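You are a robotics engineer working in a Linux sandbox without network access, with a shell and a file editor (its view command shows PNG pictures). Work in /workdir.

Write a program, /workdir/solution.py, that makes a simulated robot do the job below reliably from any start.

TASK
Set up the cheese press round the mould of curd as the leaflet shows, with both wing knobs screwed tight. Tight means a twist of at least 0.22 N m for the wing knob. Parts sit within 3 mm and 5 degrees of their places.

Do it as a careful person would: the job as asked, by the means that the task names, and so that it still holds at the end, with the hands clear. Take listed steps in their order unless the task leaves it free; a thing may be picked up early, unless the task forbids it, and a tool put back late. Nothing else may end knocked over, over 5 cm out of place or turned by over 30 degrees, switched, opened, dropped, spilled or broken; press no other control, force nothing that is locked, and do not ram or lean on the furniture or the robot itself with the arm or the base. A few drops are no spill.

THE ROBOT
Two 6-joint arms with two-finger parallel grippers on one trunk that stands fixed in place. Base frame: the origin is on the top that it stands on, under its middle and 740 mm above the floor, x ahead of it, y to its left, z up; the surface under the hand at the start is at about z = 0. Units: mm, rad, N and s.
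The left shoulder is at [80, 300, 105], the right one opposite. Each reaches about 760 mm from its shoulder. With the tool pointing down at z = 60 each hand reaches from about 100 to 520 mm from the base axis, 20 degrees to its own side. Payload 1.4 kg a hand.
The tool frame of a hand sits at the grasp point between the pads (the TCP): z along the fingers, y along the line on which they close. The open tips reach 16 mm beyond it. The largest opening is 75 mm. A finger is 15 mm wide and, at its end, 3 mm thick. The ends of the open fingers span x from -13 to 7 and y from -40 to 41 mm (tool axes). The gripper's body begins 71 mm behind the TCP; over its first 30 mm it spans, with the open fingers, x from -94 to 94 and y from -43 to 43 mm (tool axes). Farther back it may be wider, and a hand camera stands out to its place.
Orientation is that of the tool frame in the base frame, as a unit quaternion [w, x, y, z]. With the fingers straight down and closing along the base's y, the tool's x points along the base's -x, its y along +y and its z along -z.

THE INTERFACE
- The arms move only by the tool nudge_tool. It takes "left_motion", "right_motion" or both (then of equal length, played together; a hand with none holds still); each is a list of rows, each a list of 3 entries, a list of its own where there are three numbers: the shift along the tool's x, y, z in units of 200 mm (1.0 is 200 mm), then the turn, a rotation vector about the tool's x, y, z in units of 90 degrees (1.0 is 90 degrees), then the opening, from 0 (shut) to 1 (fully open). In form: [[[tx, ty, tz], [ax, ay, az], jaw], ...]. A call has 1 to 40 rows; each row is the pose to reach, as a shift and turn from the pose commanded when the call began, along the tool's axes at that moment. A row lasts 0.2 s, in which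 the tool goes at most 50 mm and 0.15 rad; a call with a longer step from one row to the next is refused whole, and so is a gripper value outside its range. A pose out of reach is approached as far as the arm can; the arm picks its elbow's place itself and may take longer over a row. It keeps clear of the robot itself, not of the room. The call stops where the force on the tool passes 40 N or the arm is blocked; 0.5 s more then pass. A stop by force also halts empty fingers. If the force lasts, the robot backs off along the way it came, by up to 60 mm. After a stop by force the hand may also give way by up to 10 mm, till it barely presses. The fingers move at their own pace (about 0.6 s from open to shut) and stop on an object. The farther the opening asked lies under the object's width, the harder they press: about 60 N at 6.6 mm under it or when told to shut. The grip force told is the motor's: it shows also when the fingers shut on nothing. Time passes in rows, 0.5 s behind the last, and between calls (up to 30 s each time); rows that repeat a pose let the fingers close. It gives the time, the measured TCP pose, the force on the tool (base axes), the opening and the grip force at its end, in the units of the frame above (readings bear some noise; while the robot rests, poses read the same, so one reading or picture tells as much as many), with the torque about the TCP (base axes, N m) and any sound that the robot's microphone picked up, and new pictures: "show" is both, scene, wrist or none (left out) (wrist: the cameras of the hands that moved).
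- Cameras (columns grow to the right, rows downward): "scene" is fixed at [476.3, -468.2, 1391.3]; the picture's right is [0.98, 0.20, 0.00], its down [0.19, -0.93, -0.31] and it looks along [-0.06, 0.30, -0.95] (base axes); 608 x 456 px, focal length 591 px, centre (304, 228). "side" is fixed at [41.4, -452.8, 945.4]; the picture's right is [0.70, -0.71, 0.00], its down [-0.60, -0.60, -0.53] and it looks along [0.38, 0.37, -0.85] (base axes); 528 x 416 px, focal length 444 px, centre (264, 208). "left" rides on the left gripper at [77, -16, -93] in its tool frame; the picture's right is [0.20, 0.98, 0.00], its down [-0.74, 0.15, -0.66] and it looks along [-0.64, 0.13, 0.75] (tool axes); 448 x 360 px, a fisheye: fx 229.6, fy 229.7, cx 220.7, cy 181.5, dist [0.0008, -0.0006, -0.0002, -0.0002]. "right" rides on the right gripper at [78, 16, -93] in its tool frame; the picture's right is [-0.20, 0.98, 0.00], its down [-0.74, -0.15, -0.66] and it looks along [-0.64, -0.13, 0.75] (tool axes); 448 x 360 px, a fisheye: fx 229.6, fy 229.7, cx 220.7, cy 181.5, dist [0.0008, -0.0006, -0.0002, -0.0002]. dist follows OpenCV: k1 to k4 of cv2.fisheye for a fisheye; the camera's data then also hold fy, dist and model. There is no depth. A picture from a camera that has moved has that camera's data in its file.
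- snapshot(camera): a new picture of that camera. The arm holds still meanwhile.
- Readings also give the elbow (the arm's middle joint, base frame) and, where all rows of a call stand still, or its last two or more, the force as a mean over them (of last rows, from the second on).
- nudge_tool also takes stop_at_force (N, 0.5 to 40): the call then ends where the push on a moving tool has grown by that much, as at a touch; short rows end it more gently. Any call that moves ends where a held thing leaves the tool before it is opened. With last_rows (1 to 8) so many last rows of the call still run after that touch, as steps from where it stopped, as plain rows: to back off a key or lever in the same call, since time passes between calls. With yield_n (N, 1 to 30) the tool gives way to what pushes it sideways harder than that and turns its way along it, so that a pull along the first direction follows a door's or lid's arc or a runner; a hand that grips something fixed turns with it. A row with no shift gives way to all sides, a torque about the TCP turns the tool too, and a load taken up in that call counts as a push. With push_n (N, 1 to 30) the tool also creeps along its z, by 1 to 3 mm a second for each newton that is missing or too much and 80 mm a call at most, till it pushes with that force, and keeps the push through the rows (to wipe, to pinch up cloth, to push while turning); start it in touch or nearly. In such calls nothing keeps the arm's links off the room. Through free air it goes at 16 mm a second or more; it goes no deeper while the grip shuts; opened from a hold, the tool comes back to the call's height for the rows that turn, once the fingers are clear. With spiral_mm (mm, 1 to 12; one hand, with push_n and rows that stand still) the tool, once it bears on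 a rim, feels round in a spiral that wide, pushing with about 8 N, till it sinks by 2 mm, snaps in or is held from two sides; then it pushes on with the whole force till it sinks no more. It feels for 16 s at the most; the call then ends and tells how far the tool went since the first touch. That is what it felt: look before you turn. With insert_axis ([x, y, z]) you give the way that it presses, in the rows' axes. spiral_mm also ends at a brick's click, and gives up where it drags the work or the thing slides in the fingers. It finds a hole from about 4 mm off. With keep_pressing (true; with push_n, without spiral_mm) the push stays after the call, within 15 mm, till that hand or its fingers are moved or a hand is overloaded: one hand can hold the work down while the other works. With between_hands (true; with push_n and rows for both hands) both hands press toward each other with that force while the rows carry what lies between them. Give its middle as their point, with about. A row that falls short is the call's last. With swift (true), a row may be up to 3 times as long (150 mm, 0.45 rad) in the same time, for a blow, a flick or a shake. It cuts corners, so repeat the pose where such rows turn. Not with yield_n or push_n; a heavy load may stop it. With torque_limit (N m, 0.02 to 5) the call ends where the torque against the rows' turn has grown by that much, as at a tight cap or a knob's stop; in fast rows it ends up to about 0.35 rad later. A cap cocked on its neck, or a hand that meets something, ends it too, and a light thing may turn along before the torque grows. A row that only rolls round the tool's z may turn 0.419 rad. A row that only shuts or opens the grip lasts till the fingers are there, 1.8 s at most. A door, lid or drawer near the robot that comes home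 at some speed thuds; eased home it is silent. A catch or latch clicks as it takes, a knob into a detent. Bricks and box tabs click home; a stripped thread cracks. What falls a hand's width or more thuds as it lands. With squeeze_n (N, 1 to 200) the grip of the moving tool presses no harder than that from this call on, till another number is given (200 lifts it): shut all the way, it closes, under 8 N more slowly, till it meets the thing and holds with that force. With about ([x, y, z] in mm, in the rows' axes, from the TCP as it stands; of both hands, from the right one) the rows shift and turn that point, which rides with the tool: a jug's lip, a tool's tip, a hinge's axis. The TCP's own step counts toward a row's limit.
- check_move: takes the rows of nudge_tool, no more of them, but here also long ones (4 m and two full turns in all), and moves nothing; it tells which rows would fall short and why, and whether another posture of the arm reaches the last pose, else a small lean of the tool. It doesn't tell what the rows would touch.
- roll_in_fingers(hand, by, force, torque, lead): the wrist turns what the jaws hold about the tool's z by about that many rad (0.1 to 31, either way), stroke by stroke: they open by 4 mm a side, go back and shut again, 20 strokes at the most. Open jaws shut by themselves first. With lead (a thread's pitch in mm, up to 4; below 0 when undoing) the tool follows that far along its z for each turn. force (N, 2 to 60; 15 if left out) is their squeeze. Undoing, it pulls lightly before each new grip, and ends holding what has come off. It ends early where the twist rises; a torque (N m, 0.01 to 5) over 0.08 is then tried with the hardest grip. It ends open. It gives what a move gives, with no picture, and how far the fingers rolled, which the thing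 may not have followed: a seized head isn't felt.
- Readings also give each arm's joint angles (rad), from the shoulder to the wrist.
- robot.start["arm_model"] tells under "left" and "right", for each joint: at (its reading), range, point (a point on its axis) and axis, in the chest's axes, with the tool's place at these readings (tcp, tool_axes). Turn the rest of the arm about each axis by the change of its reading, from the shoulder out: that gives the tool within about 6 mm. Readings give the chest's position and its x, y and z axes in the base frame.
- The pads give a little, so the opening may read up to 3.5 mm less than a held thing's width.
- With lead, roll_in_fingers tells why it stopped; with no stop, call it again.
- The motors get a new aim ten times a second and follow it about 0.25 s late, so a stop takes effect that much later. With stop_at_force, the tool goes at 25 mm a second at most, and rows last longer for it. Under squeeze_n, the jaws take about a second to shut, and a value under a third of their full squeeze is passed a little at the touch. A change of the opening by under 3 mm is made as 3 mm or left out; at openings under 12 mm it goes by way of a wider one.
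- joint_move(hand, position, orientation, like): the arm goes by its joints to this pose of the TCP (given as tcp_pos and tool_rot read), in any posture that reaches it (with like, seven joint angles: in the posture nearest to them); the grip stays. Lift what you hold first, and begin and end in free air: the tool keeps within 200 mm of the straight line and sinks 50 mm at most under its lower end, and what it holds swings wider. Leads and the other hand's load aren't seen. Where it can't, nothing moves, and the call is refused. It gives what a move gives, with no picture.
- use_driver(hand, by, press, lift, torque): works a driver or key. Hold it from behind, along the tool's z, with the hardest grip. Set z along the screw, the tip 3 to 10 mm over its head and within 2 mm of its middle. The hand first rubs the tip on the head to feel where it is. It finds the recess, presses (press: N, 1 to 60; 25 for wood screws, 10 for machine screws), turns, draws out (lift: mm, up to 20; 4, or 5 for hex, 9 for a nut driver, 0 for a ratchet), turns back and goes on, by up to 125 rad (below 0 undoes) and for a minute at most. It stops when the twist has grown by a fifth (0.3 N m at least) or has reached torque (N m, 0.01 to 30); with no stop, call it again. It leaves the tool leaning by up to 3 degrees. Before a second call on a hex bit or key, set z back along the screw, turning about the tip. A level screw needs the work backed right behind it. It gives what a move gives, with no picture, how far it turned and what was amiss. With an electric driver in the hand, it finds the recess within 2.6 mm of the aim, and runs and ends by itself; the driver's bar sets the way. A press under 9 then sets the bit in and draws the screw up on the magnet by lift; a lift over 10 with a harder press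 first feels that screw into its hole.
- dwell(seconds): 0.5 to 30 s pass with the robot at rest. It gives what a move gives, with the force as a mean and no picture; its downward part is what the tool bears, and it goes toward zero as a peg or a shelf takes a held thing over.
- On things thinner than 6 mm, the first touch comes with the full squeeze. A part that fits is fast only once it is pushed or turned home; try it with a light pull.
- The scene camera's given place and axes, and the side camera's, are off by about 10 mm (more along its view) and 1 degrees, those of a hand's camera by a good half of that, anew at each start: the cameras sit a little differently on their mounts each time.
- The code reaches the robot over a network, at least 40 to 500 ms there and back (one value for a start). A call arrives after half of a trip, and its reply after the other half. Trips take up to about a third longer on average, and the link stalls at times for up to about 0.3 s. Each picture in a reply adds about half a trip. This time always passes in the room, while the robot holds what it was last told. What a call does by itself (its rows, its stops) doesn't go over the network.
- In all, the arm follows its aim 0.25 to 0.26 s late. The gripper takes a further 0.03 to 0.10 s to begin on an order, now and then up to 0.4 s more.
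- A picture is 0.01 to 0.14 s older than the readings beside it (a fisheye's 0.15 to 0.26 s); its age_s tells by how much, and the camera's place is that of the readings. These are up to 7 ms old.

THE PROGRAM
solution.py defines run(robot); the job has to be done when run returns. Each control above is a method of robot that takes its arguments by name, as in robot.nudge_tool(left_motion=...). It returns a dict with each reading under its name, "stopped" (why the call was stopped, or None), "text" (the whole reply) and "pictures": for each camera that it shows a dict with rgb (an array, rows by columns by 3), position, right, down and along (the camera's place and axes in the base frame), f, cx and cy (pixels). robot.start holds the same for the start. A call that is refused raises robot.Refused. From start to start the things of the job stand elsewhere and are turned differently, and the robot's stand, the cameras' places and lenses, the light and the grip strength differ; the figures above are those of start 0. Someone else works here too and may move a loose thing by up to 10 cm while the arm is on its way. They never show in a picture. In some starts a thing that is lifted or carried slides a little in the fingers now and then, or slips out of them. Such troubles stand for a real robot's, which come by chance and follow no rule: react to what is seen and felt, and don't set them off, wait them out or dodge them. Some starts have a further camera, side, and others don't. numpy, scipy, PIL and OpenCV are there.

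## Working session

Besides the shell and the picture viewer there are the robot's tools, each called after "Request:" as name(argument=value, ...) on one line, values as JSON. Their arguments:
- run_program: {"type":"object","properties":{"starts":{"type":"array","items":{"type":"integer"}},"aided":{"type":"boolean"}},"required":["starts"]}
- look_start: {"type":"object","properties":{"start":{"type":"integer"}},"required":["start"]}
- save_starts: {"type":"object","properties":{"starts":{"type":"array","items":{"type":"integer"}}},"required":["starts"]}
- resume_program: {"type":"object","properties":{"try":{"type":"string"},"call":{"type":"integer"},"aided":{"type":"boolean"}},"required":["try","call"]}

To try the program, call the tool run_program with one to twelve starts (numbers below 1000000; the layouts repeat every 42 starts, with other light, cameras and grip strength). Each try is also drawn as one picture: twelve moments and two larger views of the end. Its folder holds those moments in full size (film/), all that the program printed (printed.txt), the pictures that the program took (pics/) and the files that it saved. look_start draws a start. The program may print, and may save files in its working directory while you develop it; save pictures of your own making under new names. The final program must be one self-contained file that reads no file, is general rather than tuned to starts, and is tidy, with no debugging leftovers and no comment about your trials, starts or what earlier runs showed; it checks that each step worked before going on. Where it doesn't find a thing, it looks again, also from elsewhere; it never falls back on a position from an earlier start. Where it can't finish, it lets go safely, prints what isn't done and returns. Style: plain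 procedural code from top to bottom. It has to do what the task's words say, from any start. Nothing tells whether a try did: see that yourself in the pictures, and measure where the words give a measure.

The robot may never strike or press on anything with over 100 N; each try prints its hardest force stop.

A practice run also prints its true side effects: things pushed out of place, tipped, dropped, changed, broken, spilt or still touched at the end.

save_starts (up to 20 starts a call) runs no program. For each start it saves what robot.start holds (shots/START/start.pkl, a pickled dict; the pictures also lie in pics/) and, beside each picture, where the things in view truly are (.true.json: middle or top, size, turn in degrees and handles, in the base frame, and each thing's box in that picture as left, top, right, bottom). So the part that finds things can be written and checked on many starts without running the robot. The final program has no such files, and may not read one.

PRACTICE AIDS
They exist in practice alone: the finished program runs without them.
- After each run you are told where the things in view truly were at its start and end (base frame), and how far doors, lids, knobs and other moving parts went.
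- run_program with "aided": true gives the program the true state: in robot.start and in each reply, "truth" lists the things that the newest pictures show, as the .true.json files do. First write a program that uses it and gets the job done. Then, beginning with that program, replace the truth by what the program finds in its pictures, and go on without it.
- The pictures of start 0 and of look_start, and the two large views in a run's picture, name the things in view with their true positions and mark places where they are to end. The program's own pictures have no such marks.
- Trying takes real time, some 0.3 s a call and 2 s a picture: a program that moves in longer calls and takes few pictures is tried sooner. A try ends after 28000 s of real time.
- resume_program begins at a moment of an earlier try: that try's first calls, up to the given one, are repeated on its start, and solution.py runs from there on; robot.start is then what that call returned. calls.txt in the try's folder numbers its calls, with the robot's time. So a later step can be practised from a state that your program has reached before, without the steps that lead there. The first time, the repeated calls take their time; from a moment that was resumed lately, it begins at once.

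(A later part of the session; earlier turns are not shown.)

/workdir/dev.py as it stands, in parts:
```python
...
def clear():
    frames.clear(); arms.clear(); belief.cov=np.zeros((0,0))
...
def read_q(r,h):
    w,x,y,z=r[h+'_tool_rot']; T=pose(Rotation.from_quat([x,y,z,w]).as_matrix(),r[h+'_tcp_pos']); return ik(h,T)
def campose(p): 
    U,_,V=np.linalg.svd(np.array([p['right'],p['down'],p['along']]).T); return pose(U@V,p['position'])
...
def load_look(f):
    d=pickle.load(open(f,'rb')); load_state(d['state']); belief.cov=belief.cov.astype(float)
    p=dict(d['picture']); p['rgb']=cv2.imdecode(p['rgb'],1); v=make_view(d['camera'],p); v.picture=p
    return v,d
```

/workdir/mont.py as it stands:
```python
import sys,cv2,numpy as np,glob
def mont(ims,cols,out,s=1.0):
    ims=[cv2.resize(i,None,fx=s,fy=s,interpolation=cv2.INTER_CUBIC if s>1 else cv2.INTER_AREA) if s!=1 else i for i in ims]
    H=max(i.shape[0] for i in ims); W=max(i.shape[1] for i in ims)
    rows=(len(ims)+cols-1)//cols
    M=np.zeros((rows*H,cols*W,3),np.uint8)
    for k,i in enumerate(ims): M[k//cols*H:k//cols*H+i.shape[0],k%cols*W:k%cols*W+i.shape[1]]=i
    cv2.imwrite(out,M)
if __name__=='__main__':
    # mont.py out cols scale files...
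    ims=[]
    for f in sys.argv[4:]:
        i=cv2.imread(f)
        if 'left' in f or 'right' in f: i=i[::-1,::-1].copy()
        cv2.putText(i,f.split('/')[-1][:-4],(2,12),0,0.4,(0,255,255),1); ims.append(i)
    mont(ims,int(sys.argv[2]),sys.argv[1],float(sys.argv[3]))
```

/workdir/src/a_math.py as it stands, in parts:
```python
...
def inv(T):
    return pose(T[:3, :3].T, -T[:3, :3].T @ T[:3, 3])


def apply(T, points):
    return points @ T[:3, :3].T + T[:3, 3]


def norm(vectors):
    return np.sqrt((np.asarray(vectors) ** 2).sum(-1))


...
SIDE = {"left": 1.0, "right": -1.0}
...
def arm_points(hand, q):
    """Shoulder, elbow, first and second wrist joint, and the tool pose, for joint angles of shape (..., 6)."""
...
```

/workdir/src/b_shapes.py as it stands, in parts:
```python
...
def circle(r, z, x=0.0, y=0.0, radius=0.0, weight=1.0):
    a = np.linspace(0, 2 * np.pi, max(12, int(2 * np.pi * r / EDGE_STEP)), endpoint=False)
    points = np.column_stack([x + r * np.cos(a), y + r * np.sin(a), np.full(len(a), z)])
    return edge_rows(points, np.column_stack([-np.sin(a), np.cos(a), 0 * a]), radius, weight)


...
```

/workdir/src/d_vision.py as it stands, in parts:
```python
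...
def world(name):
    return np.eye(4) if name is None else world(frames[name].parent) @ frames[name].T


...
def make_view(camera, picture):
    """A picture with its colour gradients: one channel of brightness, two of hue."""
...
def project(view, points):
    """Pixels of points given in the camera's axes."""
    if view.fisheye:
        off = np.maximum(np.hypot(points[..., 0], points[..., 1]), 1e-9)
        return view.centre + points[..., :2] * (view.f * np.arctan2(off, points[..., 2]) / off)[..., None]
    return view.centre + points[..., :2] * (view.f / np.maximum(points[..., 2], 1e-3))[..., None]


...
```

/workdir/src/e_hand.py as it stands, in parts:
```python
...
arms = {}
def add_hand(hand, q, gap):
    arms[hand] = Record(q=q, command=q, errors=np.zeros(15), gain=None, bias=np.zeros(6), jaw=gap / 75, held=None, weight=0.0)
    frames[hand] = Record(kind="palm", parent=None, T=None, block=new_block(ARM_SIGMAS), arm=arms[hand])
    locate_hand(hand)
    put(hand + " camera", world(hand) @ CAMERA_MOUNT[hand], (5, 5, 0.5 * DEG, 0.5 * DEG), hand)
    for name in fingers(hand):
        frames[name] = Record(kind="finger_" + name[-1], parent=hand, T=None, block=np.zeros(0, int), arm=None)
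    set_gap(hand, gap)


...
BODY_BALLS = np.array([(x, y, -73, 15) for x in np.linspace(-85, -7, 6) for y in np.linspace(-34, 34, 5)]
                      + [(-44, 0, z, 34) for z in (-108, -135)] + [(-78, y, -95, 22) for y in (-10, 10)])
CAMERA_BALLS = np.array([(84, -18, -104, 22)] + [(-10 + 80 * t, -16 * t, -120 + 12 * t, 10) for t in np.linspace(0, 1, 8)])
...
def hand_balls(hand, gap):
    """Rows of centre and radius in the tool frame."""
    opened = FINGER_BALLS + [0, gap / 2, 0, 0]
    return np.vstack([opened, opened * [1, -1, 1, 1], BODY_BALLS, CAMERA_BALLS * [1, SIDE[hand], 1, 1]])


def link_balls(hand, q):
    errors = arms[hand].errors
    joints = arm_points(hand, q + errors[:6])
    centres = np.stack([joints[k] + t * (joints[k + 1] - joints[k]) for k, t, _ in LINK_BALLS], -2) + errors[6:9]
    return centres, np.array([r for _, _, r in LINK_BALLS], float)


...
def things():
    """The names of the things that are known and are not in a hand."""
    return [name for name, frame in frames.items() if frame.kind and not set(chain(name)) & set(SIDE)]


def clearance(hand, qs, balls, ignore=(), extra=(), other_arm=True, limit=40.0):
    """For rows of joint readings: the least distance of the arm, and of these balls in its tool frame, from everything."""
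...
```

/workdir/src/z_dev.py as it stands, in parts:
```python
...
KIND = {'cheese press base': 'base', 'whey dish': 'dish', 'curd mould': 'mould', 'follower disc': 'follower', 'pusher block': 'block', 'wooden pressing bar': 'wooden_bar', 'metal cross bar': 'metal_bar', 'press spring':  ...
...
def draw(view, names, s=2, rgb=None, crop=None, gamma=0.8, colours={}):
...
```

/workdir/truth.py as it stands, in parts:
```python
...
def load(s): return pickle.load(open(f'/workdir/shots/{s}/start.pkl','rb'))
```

```bash
cd /workdir && sed -i 's/jaw=gap \/ 75,/jaw=1.0,/' src/e_hand.py; sed -n '/= wooden_bar/,$p' runs/018_start28/log.txt | grep -v 'truth base\|mine\|look' | cut -c1-150
```

```text
[121 192s] ===== wooden_bar checkpoint 121
[121 192s] plan wooden_bar left cost 5.72 tilt 34 [-8.02  0.   23.08] None
[132 212s] closed wooden_bar 31.2 [0.98 1.35 3.26]
[133 214s] lifted wooden_bar 31.2 bias [ 1.93 -4.    1.97  2.09  1.06  0.08]
[134 214s] place wooden_bar cost 0.86 drop 4.0
[141 228s] lined up 20.3 [[-7.5, -0.9, 6.8], [-7.5, -2.0, 1.1]]
[145 233s] lined up 7.9 [[-2.3, -0.2, 6.5], [-2.3, -0.6, 4.2]]
[149 237s] lined up 2.9 [[1.5, -1.0, 6.5], [1.5, -1.2, 8.0]]
[153 244s] sunk [[1.1, -0.7, -9.1], [1.1, -0.6, -10.5]] [3.6, -0.9, 1.5]
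[154 247s] lowered [0.01 0.07 3.49] [3.2, -0.7, 0.6]
[155 248s] seated [-0.26  0.03  0.39] [2.9, -0.7, 0.7]
[159 252s] placed wooden_bar [ -0.5   -0.14 142.07] seat z 141.0
[159 252s]   truth wooden_bar [482.0, 198.0, 150.0] [141.0, 160.0] 2.0 0
[159 252s] ===== spring 1 checkpoint 159
[159 252s] plan spring 1 left cost 1.55 tilt 50 [-8.48  0.   27.18] None
[170 271s] closed spring 1 20.2 [ 1.29 -1.46  0.09]
[171 273s] lifted spring 1 20.2 bias [-2.29 -0.44  0.09 -0.18 -2.56 -1.23]
[172 273s] place spring 1 cost 0.71 drop 0.0
[179 286s] lined up 18.8 [[12.2, 3.5, 0.1]]
[183 291s] lined up 13.1 [[11.9, 3.1, 0.9]]
[187 295s] lined up 13.1 [[-9.4, -11.1, 0.5]]
[191 303s] sunk [[-10.5, -4.5, -12.8]] [0.8, -1.7, 2.1]
[192 305s] lowered [-11.1   -4.11  44.81] [-7.5, 0.4, 9.2]
[193 310s] seated [-10.6   -4.56  43.71] [-9.8, 2.0, 9.7]
[197 314s] placed spring 1 [ 92.69  -6.1  160.28] seat z 159.3
[197 314s]   truth spring [566.0, 189.0, 179.0] [160.0, 198.0] 167.0 0
[197 314s]   truth spring [454.0, 394.0, 29.0] [10.0, 48.0] 23.0 0
[197 314s] ===== spring 2 checkpoint 197
[197 314s] plan spring 2 left cost 0.94 tilt 42 [-8.1   0.   28.34] None
[208 332s] closed spring 2 19.9 [ 0.08 -0.19 -0.12]
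[209 334s] lifted spring 2 19.9 bias [-1.16 -1.86  1.11 -0.54 -1.27 -0.51]
[210 334s] place spring 2 cost 0.42 drop 0.0
[217 346s] lined up 5.9 [[2.1, -0.1, 6.5]]
[221 350s] lined up 1.1 [[0.1, 0.2, 5.2]]
[225 357s] sunk [[-0.7, 0.3, -8.6]] [1.2, -1.3, 1.9]
[226 360s] lowered [-0.15  0.39  3.49] [2.1, -0.3, 0.5]
[227 361s] seated [-0.43 -0.41  0.78] [1.8, -0.9, 2.4]
[231 366s] placed spring 2 [-95.26   0.24 160.69] seat z 159.3
[231 366s]   truth spring [567.0, 189.0, 179.0] [160.0, 198.0] 167.0 0
[231 366s]   truth spring [389.0, 194.0, 179.0] [160.0, 198.0] 7.0 0
[231 366s] ===== metal_bar checkpoint 231
[231 366s] plan metal_bar left cost 1.76 tilt 40 [-8.36  0.   10.06] None
[242 387s] SETBACK stopped in row 2 (left hand): the arm was blocked (forearm on something outside); the commanded pose is now the measured one
[245 398s] refound metal_bar [300.0, 128.0, 19.0] 0
[245 398s] plan metal_bar left cost 1.74 tilt 40 [-8.36  0.   10.06] None
[256 421s] closed metal_bar 14.6 [ 10.16 -22.38   0.97]
[258 425s] SETBACK the fingers didn't close on the metal_bar
[261 436s] refound metal_bar [321.0, 120.0, 19.0] 0
[261 436s] plan metal_bar left cost 3.24 tilt 34 [-7.78  0.   10.91] None
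[273 461s] closed metal_bar 27.6 [ 2.9  -2.72  0.69]
[274 463s] lifted metal_bar 27.6 bias [-0.72  0.46 -0.28 -3.32  1.53 -0.85]
[275 463s] place metal_bar cost 0.64 drop 0.0
[282 479s] lined up 21.2 [[5.7, 0.6, 5.0], [5.6, 1.8, 9.1]]
[286 483s] lined up 7.2 [[-0.2, 1.2, 5.7], [-0.2, 1.6, 5.8]]
[290 488s] lined up 4.0 [[-1.8, 1.3, 4.1], [-1.8, 2.3, 1.6]]
[294 494s] sunk [[2.4, 2.4, -6.1], [2.3, 3.7, -2.6]] [1.9, 0.4, 0.7]
[295 499s] sunk [[-1.3, 2.5, -4.9], [-1.4, 4.5, -6.3]] [2.4, -0.4, -0.3]
[296 501s] lowered [2.07 3.92 6.02] [2.8, 1.5, 0.1]
[297 503s] seated [1.89 3.81 0.4 ] [2.0, 1.4, 0.6]
[301 507s] placed metal_bar [  0.13  -0.07 197.52] seat z 196.6
[301 507s]   truth metal_bar [481.0, 261.0, 5.0] [0.0, 10.0] 37.0 0
[301 507s] ===== washer 1 checkpoint 301
[301 507s] plan washer 1 left cost 1.86 tilt 50 [-10.16   0.     8.08] None
[310 524s] closed washer 1 24.0 [-1.32  0.18 -0.43]
[311 526s] lifted washer 1 24.0 bias [-0.63 -0.2  -0.47 -0.39 -0.12  0.5 ]
[312 526s] place washer 1 cost 1.02 drop 12.0
[319 538s] lined up 2.9 [[0.7, -1.5, 2.7]]
[323 543s] lined up 1.7 [[0.1, 0.3, 8.4]]
[327 549s] sunk [[6.5, -0.5, -3.1]] [3.2, -1.0, 2.9]
[328 554s] sunk [[2.2, -0.9, -1.9]] [3.2, -1.4, 2.7]
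[329 559s] sunk [[2.8, -2.6, -12.4]] [2.3, -0.3, 0.6]
[330 561s] lowered [ 2.79 -1.97  5.42] [0.8, -3.4, -3.2]
[331 563s] seated [ 2.69 -2.17  5.62] [2.9, -1.4, -2.2]
[335 567s] placed washer 1 [ 95.08  -0.04 207.51] seat z 206.1
[335 567s]   truth washer [764.0, 193.0, 3.0] [0.0, 5.0] -157.0 180
[335 567s]   truth washer [435.0, 434.0, 23.0] [20.0, 25.0] -76.0 0
[335 567s] ===== washer 2 checkpoint 335
[335 567s] plan washer 2 left cost 1.54 tilt 42 [-9.26  0.    9.44] None
[344 584s] closed washer 2 23.8 [-1.45  0.1  -0.04]
[345 586s] lifted washer 2 23.8 bias [-0.81 -0.33 -0.29 -0.56 -0.36  0.26]
[346 586s] place washer 2 cost 0.82 drop 12.0
[353 599s] lined up 7.4 [[0.3, -1.0, 5.6]]
[356 603s] lined up 1.2 [[0.4, -0.4, 5.7]]
[359 608s] sunk [[-0.1, 1.2, -8.0]] [0.9, 0.1, 1.7]
[360 609s] lowered [ 0.97 -0.27 14.32] [-1.5, 0.6, -2.4]
[361 611s] seated [ 0.21  0.04 12.51] [1.3, -0.5, 1.4]
[365 615s] placed washer 2 [-94.91  -0.04 206.52] seat z 206.1
[365 615s]   truth washer [764.0, 193.0, 3.0] [0.0, 5.0] -157.0 180
[365 615s]   truth washer [363.0, 198.0, 3.0] [0.0, 5.0] 49.0 0
[365 615s] ===== knob 1 checkpoint 365
```

```bash
cd /workdir && sed -n '/= wooden_bar/,$p' runs/018_start4/log.txt | grep -v 'truth base\|mine\|look\|lifted' | cut -c1-150; grep -B6 SETBACK runs/018_start4/log.txt
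```

```text
[133 199s] ===== wooden_bar checkpoint 133
[133 199s] plan wooden_bar left cost 1.94 tilt 46 [-20.84   0.    16.86] None
[140 213s] closed wooden_bar 31.4 [-0.06  0.39  0.31]
[142 215s] place wooden_bar cost 1.26 drop 12.0
[149 226s] lined up 3.5 [[1.1, -0.7, 3.8], [1.0, -1.1, 2.4]]
[153 230s] lined up 2.8 [[-0.0, -0.3, 6.3], [-0.1, -0.8, 6.3]]
[155 232s] lined up 1.0 [[-0.1, -0.3, 6.2], [-0.1, -0.4, 6.7]]
[158 236s] sunk [[0.5, -0.1, -7.7], [0.5, 0.0, -8.2]] [3.5, -1.4, 1.3]
[159 239s] lowered [ 0.24  0.58 15.67] [2.9, -1.1, 0.0]
[160 240s] seated [-0.97 -1.09 11.96] [2.1, 0.1, 0.3]
[164 244s] placed wooden_bar [ -1.48  -0.23 142.38] seat z 139.9
[164 244s]   truth wooden_bar [550.0, 175.0, 150.0] [141.0, 160.0] -4.0 0
[164 244s] ===== spring 1 checkpoint 164
[164 244s] plan spring 1 left cost 1.01 tilt 42 [-8.1   0.   28.34] None
[174 260s] closed spring 1 20.5 [ 0.25  0.27 -0.27]
[176 261s] place spring 1 cost 0.45 drop 0.0
[181 269s] lined up 1.8 [[0.2, -0.0, 4.8]]
[184 273s] sunk [[1.1, -0.1, -6.5]] [2.1, -0.2, 1.9]
[185 276s] lowered [ 2.82 -0.32 19.54] [0.0, -0.7, 0.9]
[186 279s] seated [ 2.12 -0.62  2.27] [0.6, 0.6, 1.2]
[190 283s] placed spring 1 [ 95.43  -0.52 161.81] seat z 158.6
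[190 283s]   truth spring [454.0, 182.0, 179.0] [160.0, 198.0] -45.0 0
[190 283s]   truth spring [520.0, 436.0, 19.0] [0.0, 38.0] 107.0 0
[190 283s] ===== spring 2 checkpoint 190
[190 283s] plan spring 2 left cost 4.23 tilt 42 [-8.1   0.   28.34] [[  0.     0.     1.  ]
 [551.42 173.87 158.59]]
[199 296s] closed spring 2 21.1 [-2.64  1.28 -0.56]
[209 310s] plan spring 2 left cost 1.41 tilt 72 [-8.68  0.   23.85] None
[219 324s] closed spring 2 20.5 [ 0.16 -0.53  0.9 ]
[221 326s] place spring 2 cost 0.6 drop 0.0
[228 335s] lined up 3.5 [[0.1, -1.4, 7.5]]
[232 339s] lined up 1.5 [[0.1, 0.5, 6.0]]
[236 344s] sunk [[-0.1, 0.1, -10.4]] [2.3, 0.7, 0.8]
[237 346s] lowered [-0.32  0.36  5.68] [1.0, 0.5, 0.4]
[238 348s] seated [-0.83  0.54  1.52] [-0.1, 0.9, 0.4]
[242 352s] placed spring 2 [-96.15   0.68 161.66] seat z 158.6
[242 352s]   truth spring [454.0, 182.0, 179.0] [160.0, 198.0] -45.0 0
[242 352s]   truth spring [643.0, 168.0, 179.0] [160.0, 198.0] 85.0 0
[242 352s] ===== metal_bar checkpoint 242
[242 352s] plan metal_bar left cost 1.71 tilt 46 [-8.84  0.    9.16] None
[251 367s] closed metal_bar 27.7 [ 1.36 -0.57  0.2 ]
[253 369s] place metal_bar cost 0.61 drop 0.0
[260 380s] lined up 1.7 [[0.1, -0.7, 4.9], [0.0, -1.8, 4.4]]
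[264 385s] sunk [[0.1, -0.6, -0.7], [0.0, -0.8, 2.5]] [4.1, -0.3, 1.7]
[265 390s] sunk [[-1.7, 0.3, 0.4], [-1.6, 0.9, 1.3]] [2.0, 0.5, -0.6]
[266 394s] sunk [[-1.7, 0.4, -0.7], [-1.9, -1.1, -1.6]] [1.3, -0.5, -0.7]
[267 399s] sunk [[-2.2, -0.7, -4.5], [-2.3, -2.5, -6.7]] [3.6, -0.5, 0.2]
[268 401s] lowered [-0.54  0.26  2.06] [2.6, -0.8, 0.0]
[269 402s] seated [-1.75 -1.05  0.5 ] [2.6, -1.2, 1.7]
[273 406s] placed metal_bar [ -0.48  -0.71 199.  ] seat z 197.7
[273 406s]   truth metal_bar [549.0, 175.0, 203.0] [198.0, 208.0] -4.0 0
[273 406s] ===== washer 1 checkpoint 273
[273 406s] plan washer 1 left cost 1.5 tilt 42 [-9.26  0.    9.44] None
[281 419s] closed washer 1 23.8 [-1.05 -0.41 -0.33]
[283 421s] place washer 1 cost 0.78 drop 4.0
[289 430s] lined up 1.6 [[0.2, -0.5, 5.8]]
[291 434s] sunk [[1.3, 0.1, -6.5]] [2.5, -0.4, 2.5]
[292 434s] lowered [ 1.12 -0.47  7.77] [-0.4, 0.3, 0.8]
[293 436s] seated [ 2.01 -0.61  6.79] [1.9, -0.1, 1.5]
[297 440s] placed washer 1 [ 94.38   0.44 210.53] seat z 206.6
[297 440s]   truth washer [455.0, 182.0, 210.0] [208.0, 213.0] -117.0 0
[297 440s]   truth washer [399.0, 454.0, 23.0] [20.0, 25.0] -90.0 0
[297 440s] ===== washer 2 checkpoint 297
[297 440s] plan washer 2 left cost 2.73 tilt 50 [-10.16   0.     8.08] None
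[304 451s] closed washer 2 23.8 [-2.15  0.02 -0.29]
[306 453s] place washer 2 cost 1.73 drop 12.0
[313 464s] lined up 1.9 [[1.4, 0.3, 3.1]]
[317 469s] sunk [[-0.1, -0.4, -7.1]] [3.7, -1.2, 1.9]
[318 471s] lowered [ 0.34 -0.72 19.26] [-2.5, 0.1, -1.3]
[319 472s] seated [-0.96  0.74  8.85] [3.4, -0.1, 1.3]
[323 476s] placed washer 2 [-95.6   -0.38 209.35] seat z 206.9
[323 476s]   truth washer [453.0, 182.0, 210.0] [208.0, 213.0] -118.0 0
[323 476s]   truth washer [644.0, 168.0, 210.0] [208.0, 213.0] -146.0 0
[323 476s] ===== knob 1 checkpoint 323
[2 0s] look 2 right 2 {}
[2 0s] ===== dish checkpoint 2
[2 0s] plan dish left cost 1.46 tilt 28 [-6.83 58.   24.67] None
[5 7s] look 3 left 9 {'dish': 0.68}
[7 9s] look 4 left 8 {'dish': 0.65}
[11 15s] closed dish 12.2 [ 0.04  0.35 -0.36]
[13 18s] SETBACK the fingers didn't close on the dish
```

```bash
cd /workdir && sed -n '/= wooden_bar/,/lined up/p' runs/018_start28/log.txt | cut -c1-150; sed -n '/= metal_bar/,/SETBACK/p' runs/018_start28/log.txt | cut -c1-150; ls runs/018_start28 runs/018_start28/film; cat > dv.py <<'E'
from dev import *
def who(hand,q=None,balls=None):
    q=arms[hand].q if q is None else q; balls=hand_balls(hand,arms[hand].gap) if balls is None else balls
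    out={}; allt=things()
    for tag,b in(('hand',balls),('links',np.array([[0,0,-120.,-500]]))):
        base=clearance(hand,q[None],b,allt,other_arm=False)[0]; out[tag]=base
        for n in allt:
            v=clearance(hand,q[None],b,[m for m in allt if m!=n],other_arm=False)[0]
            if v<base: out[tag+':'+n]=v
    return {k:round(float(v),1) for k,v in out.items() if v<30}
def looks(run,ids):
    for i in ids:
        for f in glob.glob(f'runs/{run}*/dbg/{i:03d}_*.pkl'): yield (i,*load_look(f))
def tru(d,k): return [(t['centre'],t['yaw'],t['tilt']) for t in d['truth'] if KIND[t['name']]==k]
E
cat > t7.py <<'E'
from dv import *
for i,v,d in looks('018_start28',[29,30,31,32,33,54,55,56,57,58]): print(i,who('left'),arms['left'].q,tru(d,'base'))
E
python3 t7.py
```

```text
[121 192s] ===== wooden_bar checkpoint 121
[121 192s] plan wooden_bar left cost 5.72 tilt 34 [-8.02  0.   23.08] None
[123 198s] look 29 left 6 {'wooden_bar': 0.66}
[125 201s] look 30 left 6 {'wooden_bar': 0.74, 'base': 0.38}
[132 212s] closed wooden_bar 31.2 [0.98 1.35 3.26]
[133 214s] lifted wooden_bar 31.2 bias [ 1.93 -4.    1.97  2.09  1.06  0.08]
[134 214s] look 31 left 3 {'wooden_bar': 0.74}
[134 214s] place wooden_bar cost 0.86 drop 4.0
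[136 221s] look 32 left 3 {'wooden_bar': 0.8}
[138 224s] look 33 left 6 {'base': 0.68, 'wooden_bar': 0.8}
[141 228s] lined up 20.3 [[-7.5, -0.9, 6.8], [-7.5, -2.0, 1.1]]
[231 366s] ===== metal_bar checkpoint 231
[231 366s] plan metal_bar left cost 1.76 tilt 40 [-8.36  0.   10.06] None
[233 372s] look 52 left 9 {'metal_bar': 0.88}
[235 375s] look 53 left 9 {'metal_bar': 0.86}
[242 387s] SETBACK stopped in row 2 (left hand): the arm was blocked (forearm on something outside); the commanded pose is now the measured one
runs/018_start28:
calls.txt
ck
dbg
film
film.png
log.txt
pics
printed.txt
solution.py

runs/018_start28/film:
00_0s.png
01_23s.png
02_60s.png
03_84s.png
04_107s.png
05_155s.png
06_198s.png
07_279s.png
08_345s.png
09_420s.png
10_572s.png
11_616s.png
29 {} [ 0.64 -1.21  2.59  1.    1.23 -1.25] [([483.0, 197.0, 112.0], 2.0, 0)]
30 {'hand': 21.7, 'hand:wooden_bar': 9.4} [ 0.87 -1.07  2.85  0.59  1.38 -1.07] [([483.0, 197.0, 112.0], 2.0, 0)]
31 {'hand': 21.9} [ 0.93 -0.99  2.87  0.48  1.43 -1.05] [([483.0, 197.0, 112.0], 2.0, 0)]
32 {} [0.34 0.45 0.7  1.44 1.79 0.24] [([483.0, 197.0, 112.0], 2.0, 0)]
33 {} [0.33 0.39 0.86 1.36 1.8  0.23] [([483.0, 197.0, 112.0], 2.0, 0)]
54 {'hand': 28.1, 'hand:metal_bar': 4.2, 'hand:rest': 14.6} [ 0.27 -0.07  2.24  0.97  0.94 -1.38] [([475.0, 177.0, 112.0], 15.0, 0)]
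55 {'hand': 9.5, 'hand:metal_bar': -0.3, 'hand:rest': 4.4} [ 0.35 -0.03  2.29  0.84  0.94 -1.29] [([475.0, 177.0, 112.0], 15.0, 0)]
56 {'hand:base': 21.3, 'hand:wooden_bar': 3.1, 'hand:spring 2': 14.5} [ 0.31 -0.07  2.1   0.89  1.07 -1.19] [([476.0, 175.0, 112.0], 15.0, 0)]
57 {'hand:base': 19.0, 'hand:wooden_bar': 8.0, 'hand:spring 2': 21.2, 'hand:metal_bar': 11.9, 'hand:rest': 29.9, 'links:base': 27.1, 'links:wooden_bar': 9.4, 'links:spring 2': 21.2} [ 0.4   0.01  2.16  0.7   1.04 -1.12] [([479.0, 159.0, 112.0], 24.0, 0)]
58 {'hand': 19.5, 'hand:base': 10.5, 'hand:wooden_bar': -1.6, 'hand:spring 2': 8.9, 'links:base': 15.9, 'links:wooden_bar': -1.6, 'links:spring 2': 8.9} [ 0.42  0.08  2.13  0.67  1.07 -1.06] [([479.0, 159.0, 112.0], 24.0, 0)]
```

```bash
cd /workdir && cat > t7.py <<'E'
from dv import *
for i,v,d in looks('018_start28',[52,53,54,55]): print(i,who('left'),arms['left'].q,tru(d,'base'),tru(d,'metal_bar'),np.array(arm_points('left',arms['left'].q)[:4]).round().tolist(),world('left')[:3,3])
E
python3 t7.py; sed -n 233,243p runs/018_start28/calls.txt | cut -c1-250; python3 -c "
import cv2
from mont import mont
mont([cv2.resize(cv2.imread('runs/018_start28/film/'+f),None,fx=1.5,fy=1.5) for f in ('06_198s.png','09_420s.png')],2,'v/a.png')"
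```

```text
52 {'hand:base': 23.8, 'hand:wooden_bar': 6.4, 'hand:spring 2': 17.4, 'links:wooden_bar': 25.1} [ 0.19 -0.09  2.17  0.87  0.92 -1.35] [([483.0, 197.0, 112.0], 2.0, 0)] [([314.0, 141.0, 19.0], -88.0, 0)] [[80.0, 296.0, 105.0], [57.0, 301.0, 368.0], [296.0, 255.0, 301.0], [310.0, 252.0, 229.0]] [314.19 187.57  72.76]
53 {'hand:base': 15.1, 'hand:wooden_bar': 5.3, 'hand:spring 2': 22.4, 'hand:metal_bar': 13.3, 'hand:rest': 24.4, 'links:wooden_bar': 13.9} [ 0.25 -0.06  2.24  0.71  0.92 -1.25] [([483.0, 197.0, 112.0], 2.0, 0)] [([314.0, 141.0, 19.0], -88.0, 0)] [[79.0, 295.0, 105.0], [64.0, 299.0, 369.0], [292.0, 242.0, 278.0], [310.0, 237.0, 207.0]] [316.51 170.61  52.11]
54 {'hand': 28.1, 'hand:metal_bar': 4.2, 'hand:rest': 14.6} [ 0.27 -0.07  2.24  0.97  0.94 -1.38] [([475.0, 177.0, 112.0], 15.0, 0)] [([300.0, 128.0, 19.0], -92.0, 0)] [[79.0, 295.0, 105.0], [62.0, 300.0, 368.0], [289.0, 237.0, 279.0], [289.0, 237.0, 205.0]] [262.31 185.12  46.96]
55 {'hand': 9.5, 'hand:metal_bar': -0.3, 'hand:rest': 4.4} [ 0.35 -0.03  2.29  0.84  0.94 -1.29] [([475.0, 177.0, 112.0], 15.0, 0)] [([301.0, 127.0, 19.0], -93.0, 0)] [[79.0, 293.0, 105.0], [71.0, 296.0, 369.0], [285.0, 219.0, 261.0], [289.0, 217.0, 187.0]] [259.83 164.06  28.17]
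233 372.6 s snapshot
234 374.8 s nudge_tool
235 375.1 s snapshot
236 377.4 s nudge_tool
237 378.7 s nudge_tool
238 380.0 s nudge_tool
239 382.2 s nudge_tool
240 383.5 s nudge_tool
241 384.8 s nudge_tool
242 386.9 s nudge_tool
243 396.1 s nudge_tool
```

View /workdir/v/a.png

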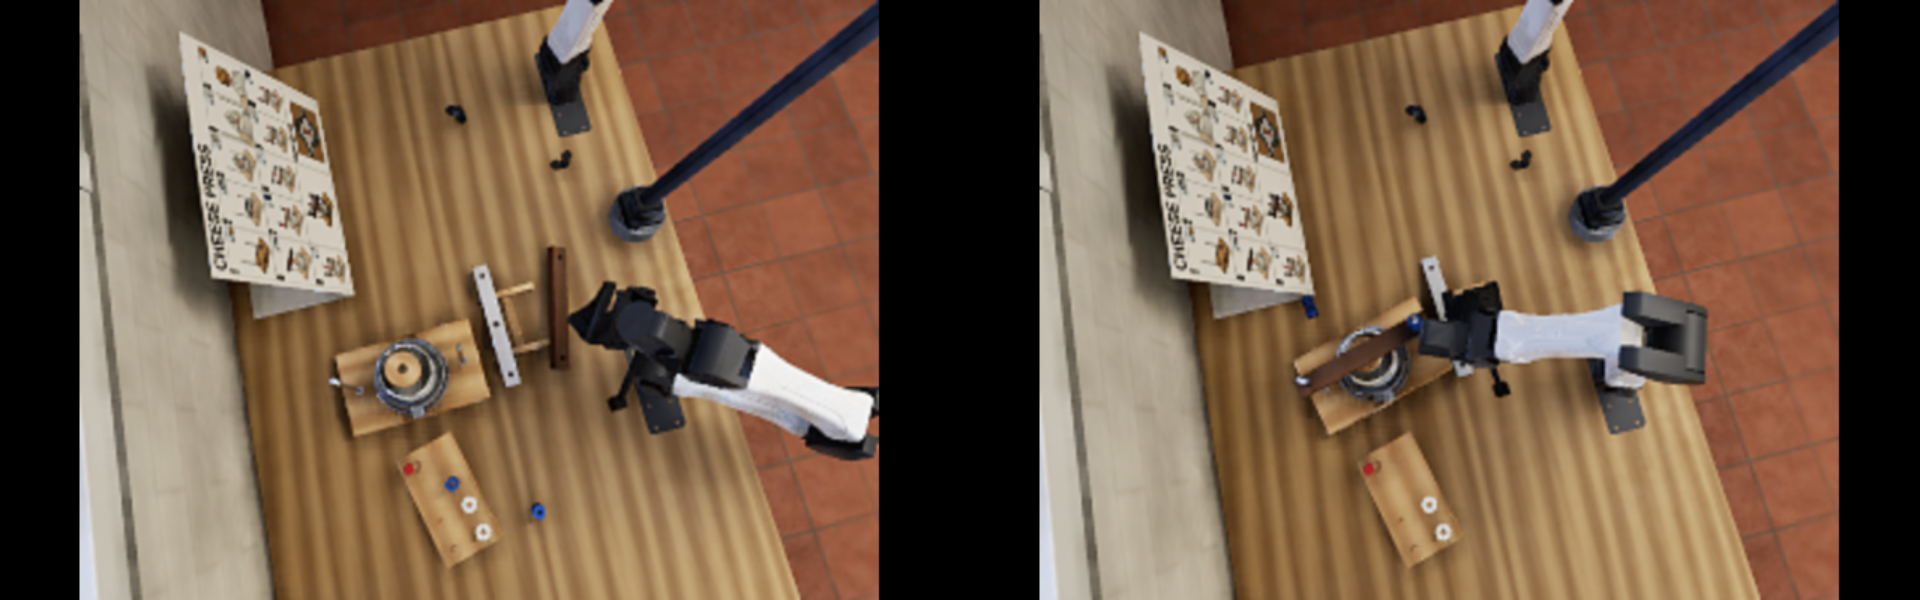

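```bash
cd /workdir && cat src/e8.py; ls runs/012*/; cat > t8.py <<'E'
from dv import *
P=pickle.load(open(glob.glob('runs/012*/pics.pkl')[0],'rb')); print(len(P),P[0].keys(),[p.get('cam') for p in P])
E
python3 t8.py
```

```text
def run(robot):
    d = Dev(robot)
    for h in SIDE:
        s = SIDE[h]
        d.move(h, tool([330, 300 * s, 200], 0, 25))
        d.move(h, tool([300, 300 * s, 350], 0, 75))
        for j in (1.0, 0.75, 0.5, 0.25, 0.0):
            d.move(h, d.cmd[h], jaw=j, hold=3); d.snap(h, "gap")
    if robot.start["truth"][0]["centre"][0] == 549:
        T = tool([340, 20, 330], -45, 75); d.jmove("left", T, jaw=0.6)
        c = T[:3, 3] - 35 * T[:3, 2]
        V = view_pose("right", c, 210, 40, 15, 24); d.jmove("right", V, jaw=1.0)
        for ro in (-110, -90, -65, -35, 0, 35, 65, 90, 110):
            q = ik("left", T); q[5] = np.radians(ro); R = fk("left", q)
            R[:3, 3] = T[:3, 3]
            if joint_margin(ik("left", R)) < 0.01: R = fk("left", q)
            d.jmove("left", R); d.snap("right", "other"); d.snap("left", "gap")
        d.snap("scene"); d.snap("side")
    d.save()
runs/012_start2/:
calls.txt
film
film.png
pics
pics.pkl
printed.txt
solution.py

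runs/012_start4/:
calls.txt
film
film.png
pics
pics.pkl
printed.txt
solution.py

runs/012_start5/:
calls.txt
film
film.png
pics
pics.pkl
printed.txt
solution.py
10 dict_keys(['cam', 'tag', 'pic', 'reading', 'cmd']) ['left', 'left', 'left', 'left', 'left', 'right', 'right', 'right', 'right', 'right']
```

```bash
cd /workdir && cat > t8.py <<'E'
from dv import *
P=pickle.load(open('runs/012_start4/pics.pkl','rb')); ims=[]
def balls_on(im,v,C,cs,rs,s,col):
    for c,r in zip(apply(inv(C),cs),rs):
        if c[2]<10: continue
        p=project(v,c); cv2.circle(im,tuple(((p+.5)*s).astype(int)),int(r*v.f/(norm(c) if v.fisheye else c[2])*s),col,1,cv2.LINE_AA)
sel=[p for p in P if p['tag']=='other'][::4]+[p for p in P if p['cam'] in('scene','side')]
for p in sel:
    clear(); r=p['reading']
    for h in SIDE: add_hand(h,read_q(r,h),r[h+'_finger_gap'])
    v=make_view('x',p['pic']); s=1.5; im=draw(v,[],s,p['pic']['rgb'],gamma=0.55)
    if v.fisheye: im=im[::-1,::-1].copy()
    for h in (['left'] if v.fisheye else SIDE):
        cs,rs=link_balls(h,arms[h].q); balls_on(im,v,campose(p['pic']),cs,rs,s,(0,255,0))
        b=np.vstack([BODY_BALLS[30:],CAMERA_BALLS[:1]*[1,SIDE[h],1,1]]); balls_on(im,v,campose(p['pic']),apply(world(h),b[:,:3]),b[:,3],s,(0,255,255))
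    ims.append(im[::-1,::-1] if v.fisheye else im)
mont(ims,3,'v/a.png')
E
python3 t8.py
```

```text
(no output)
```

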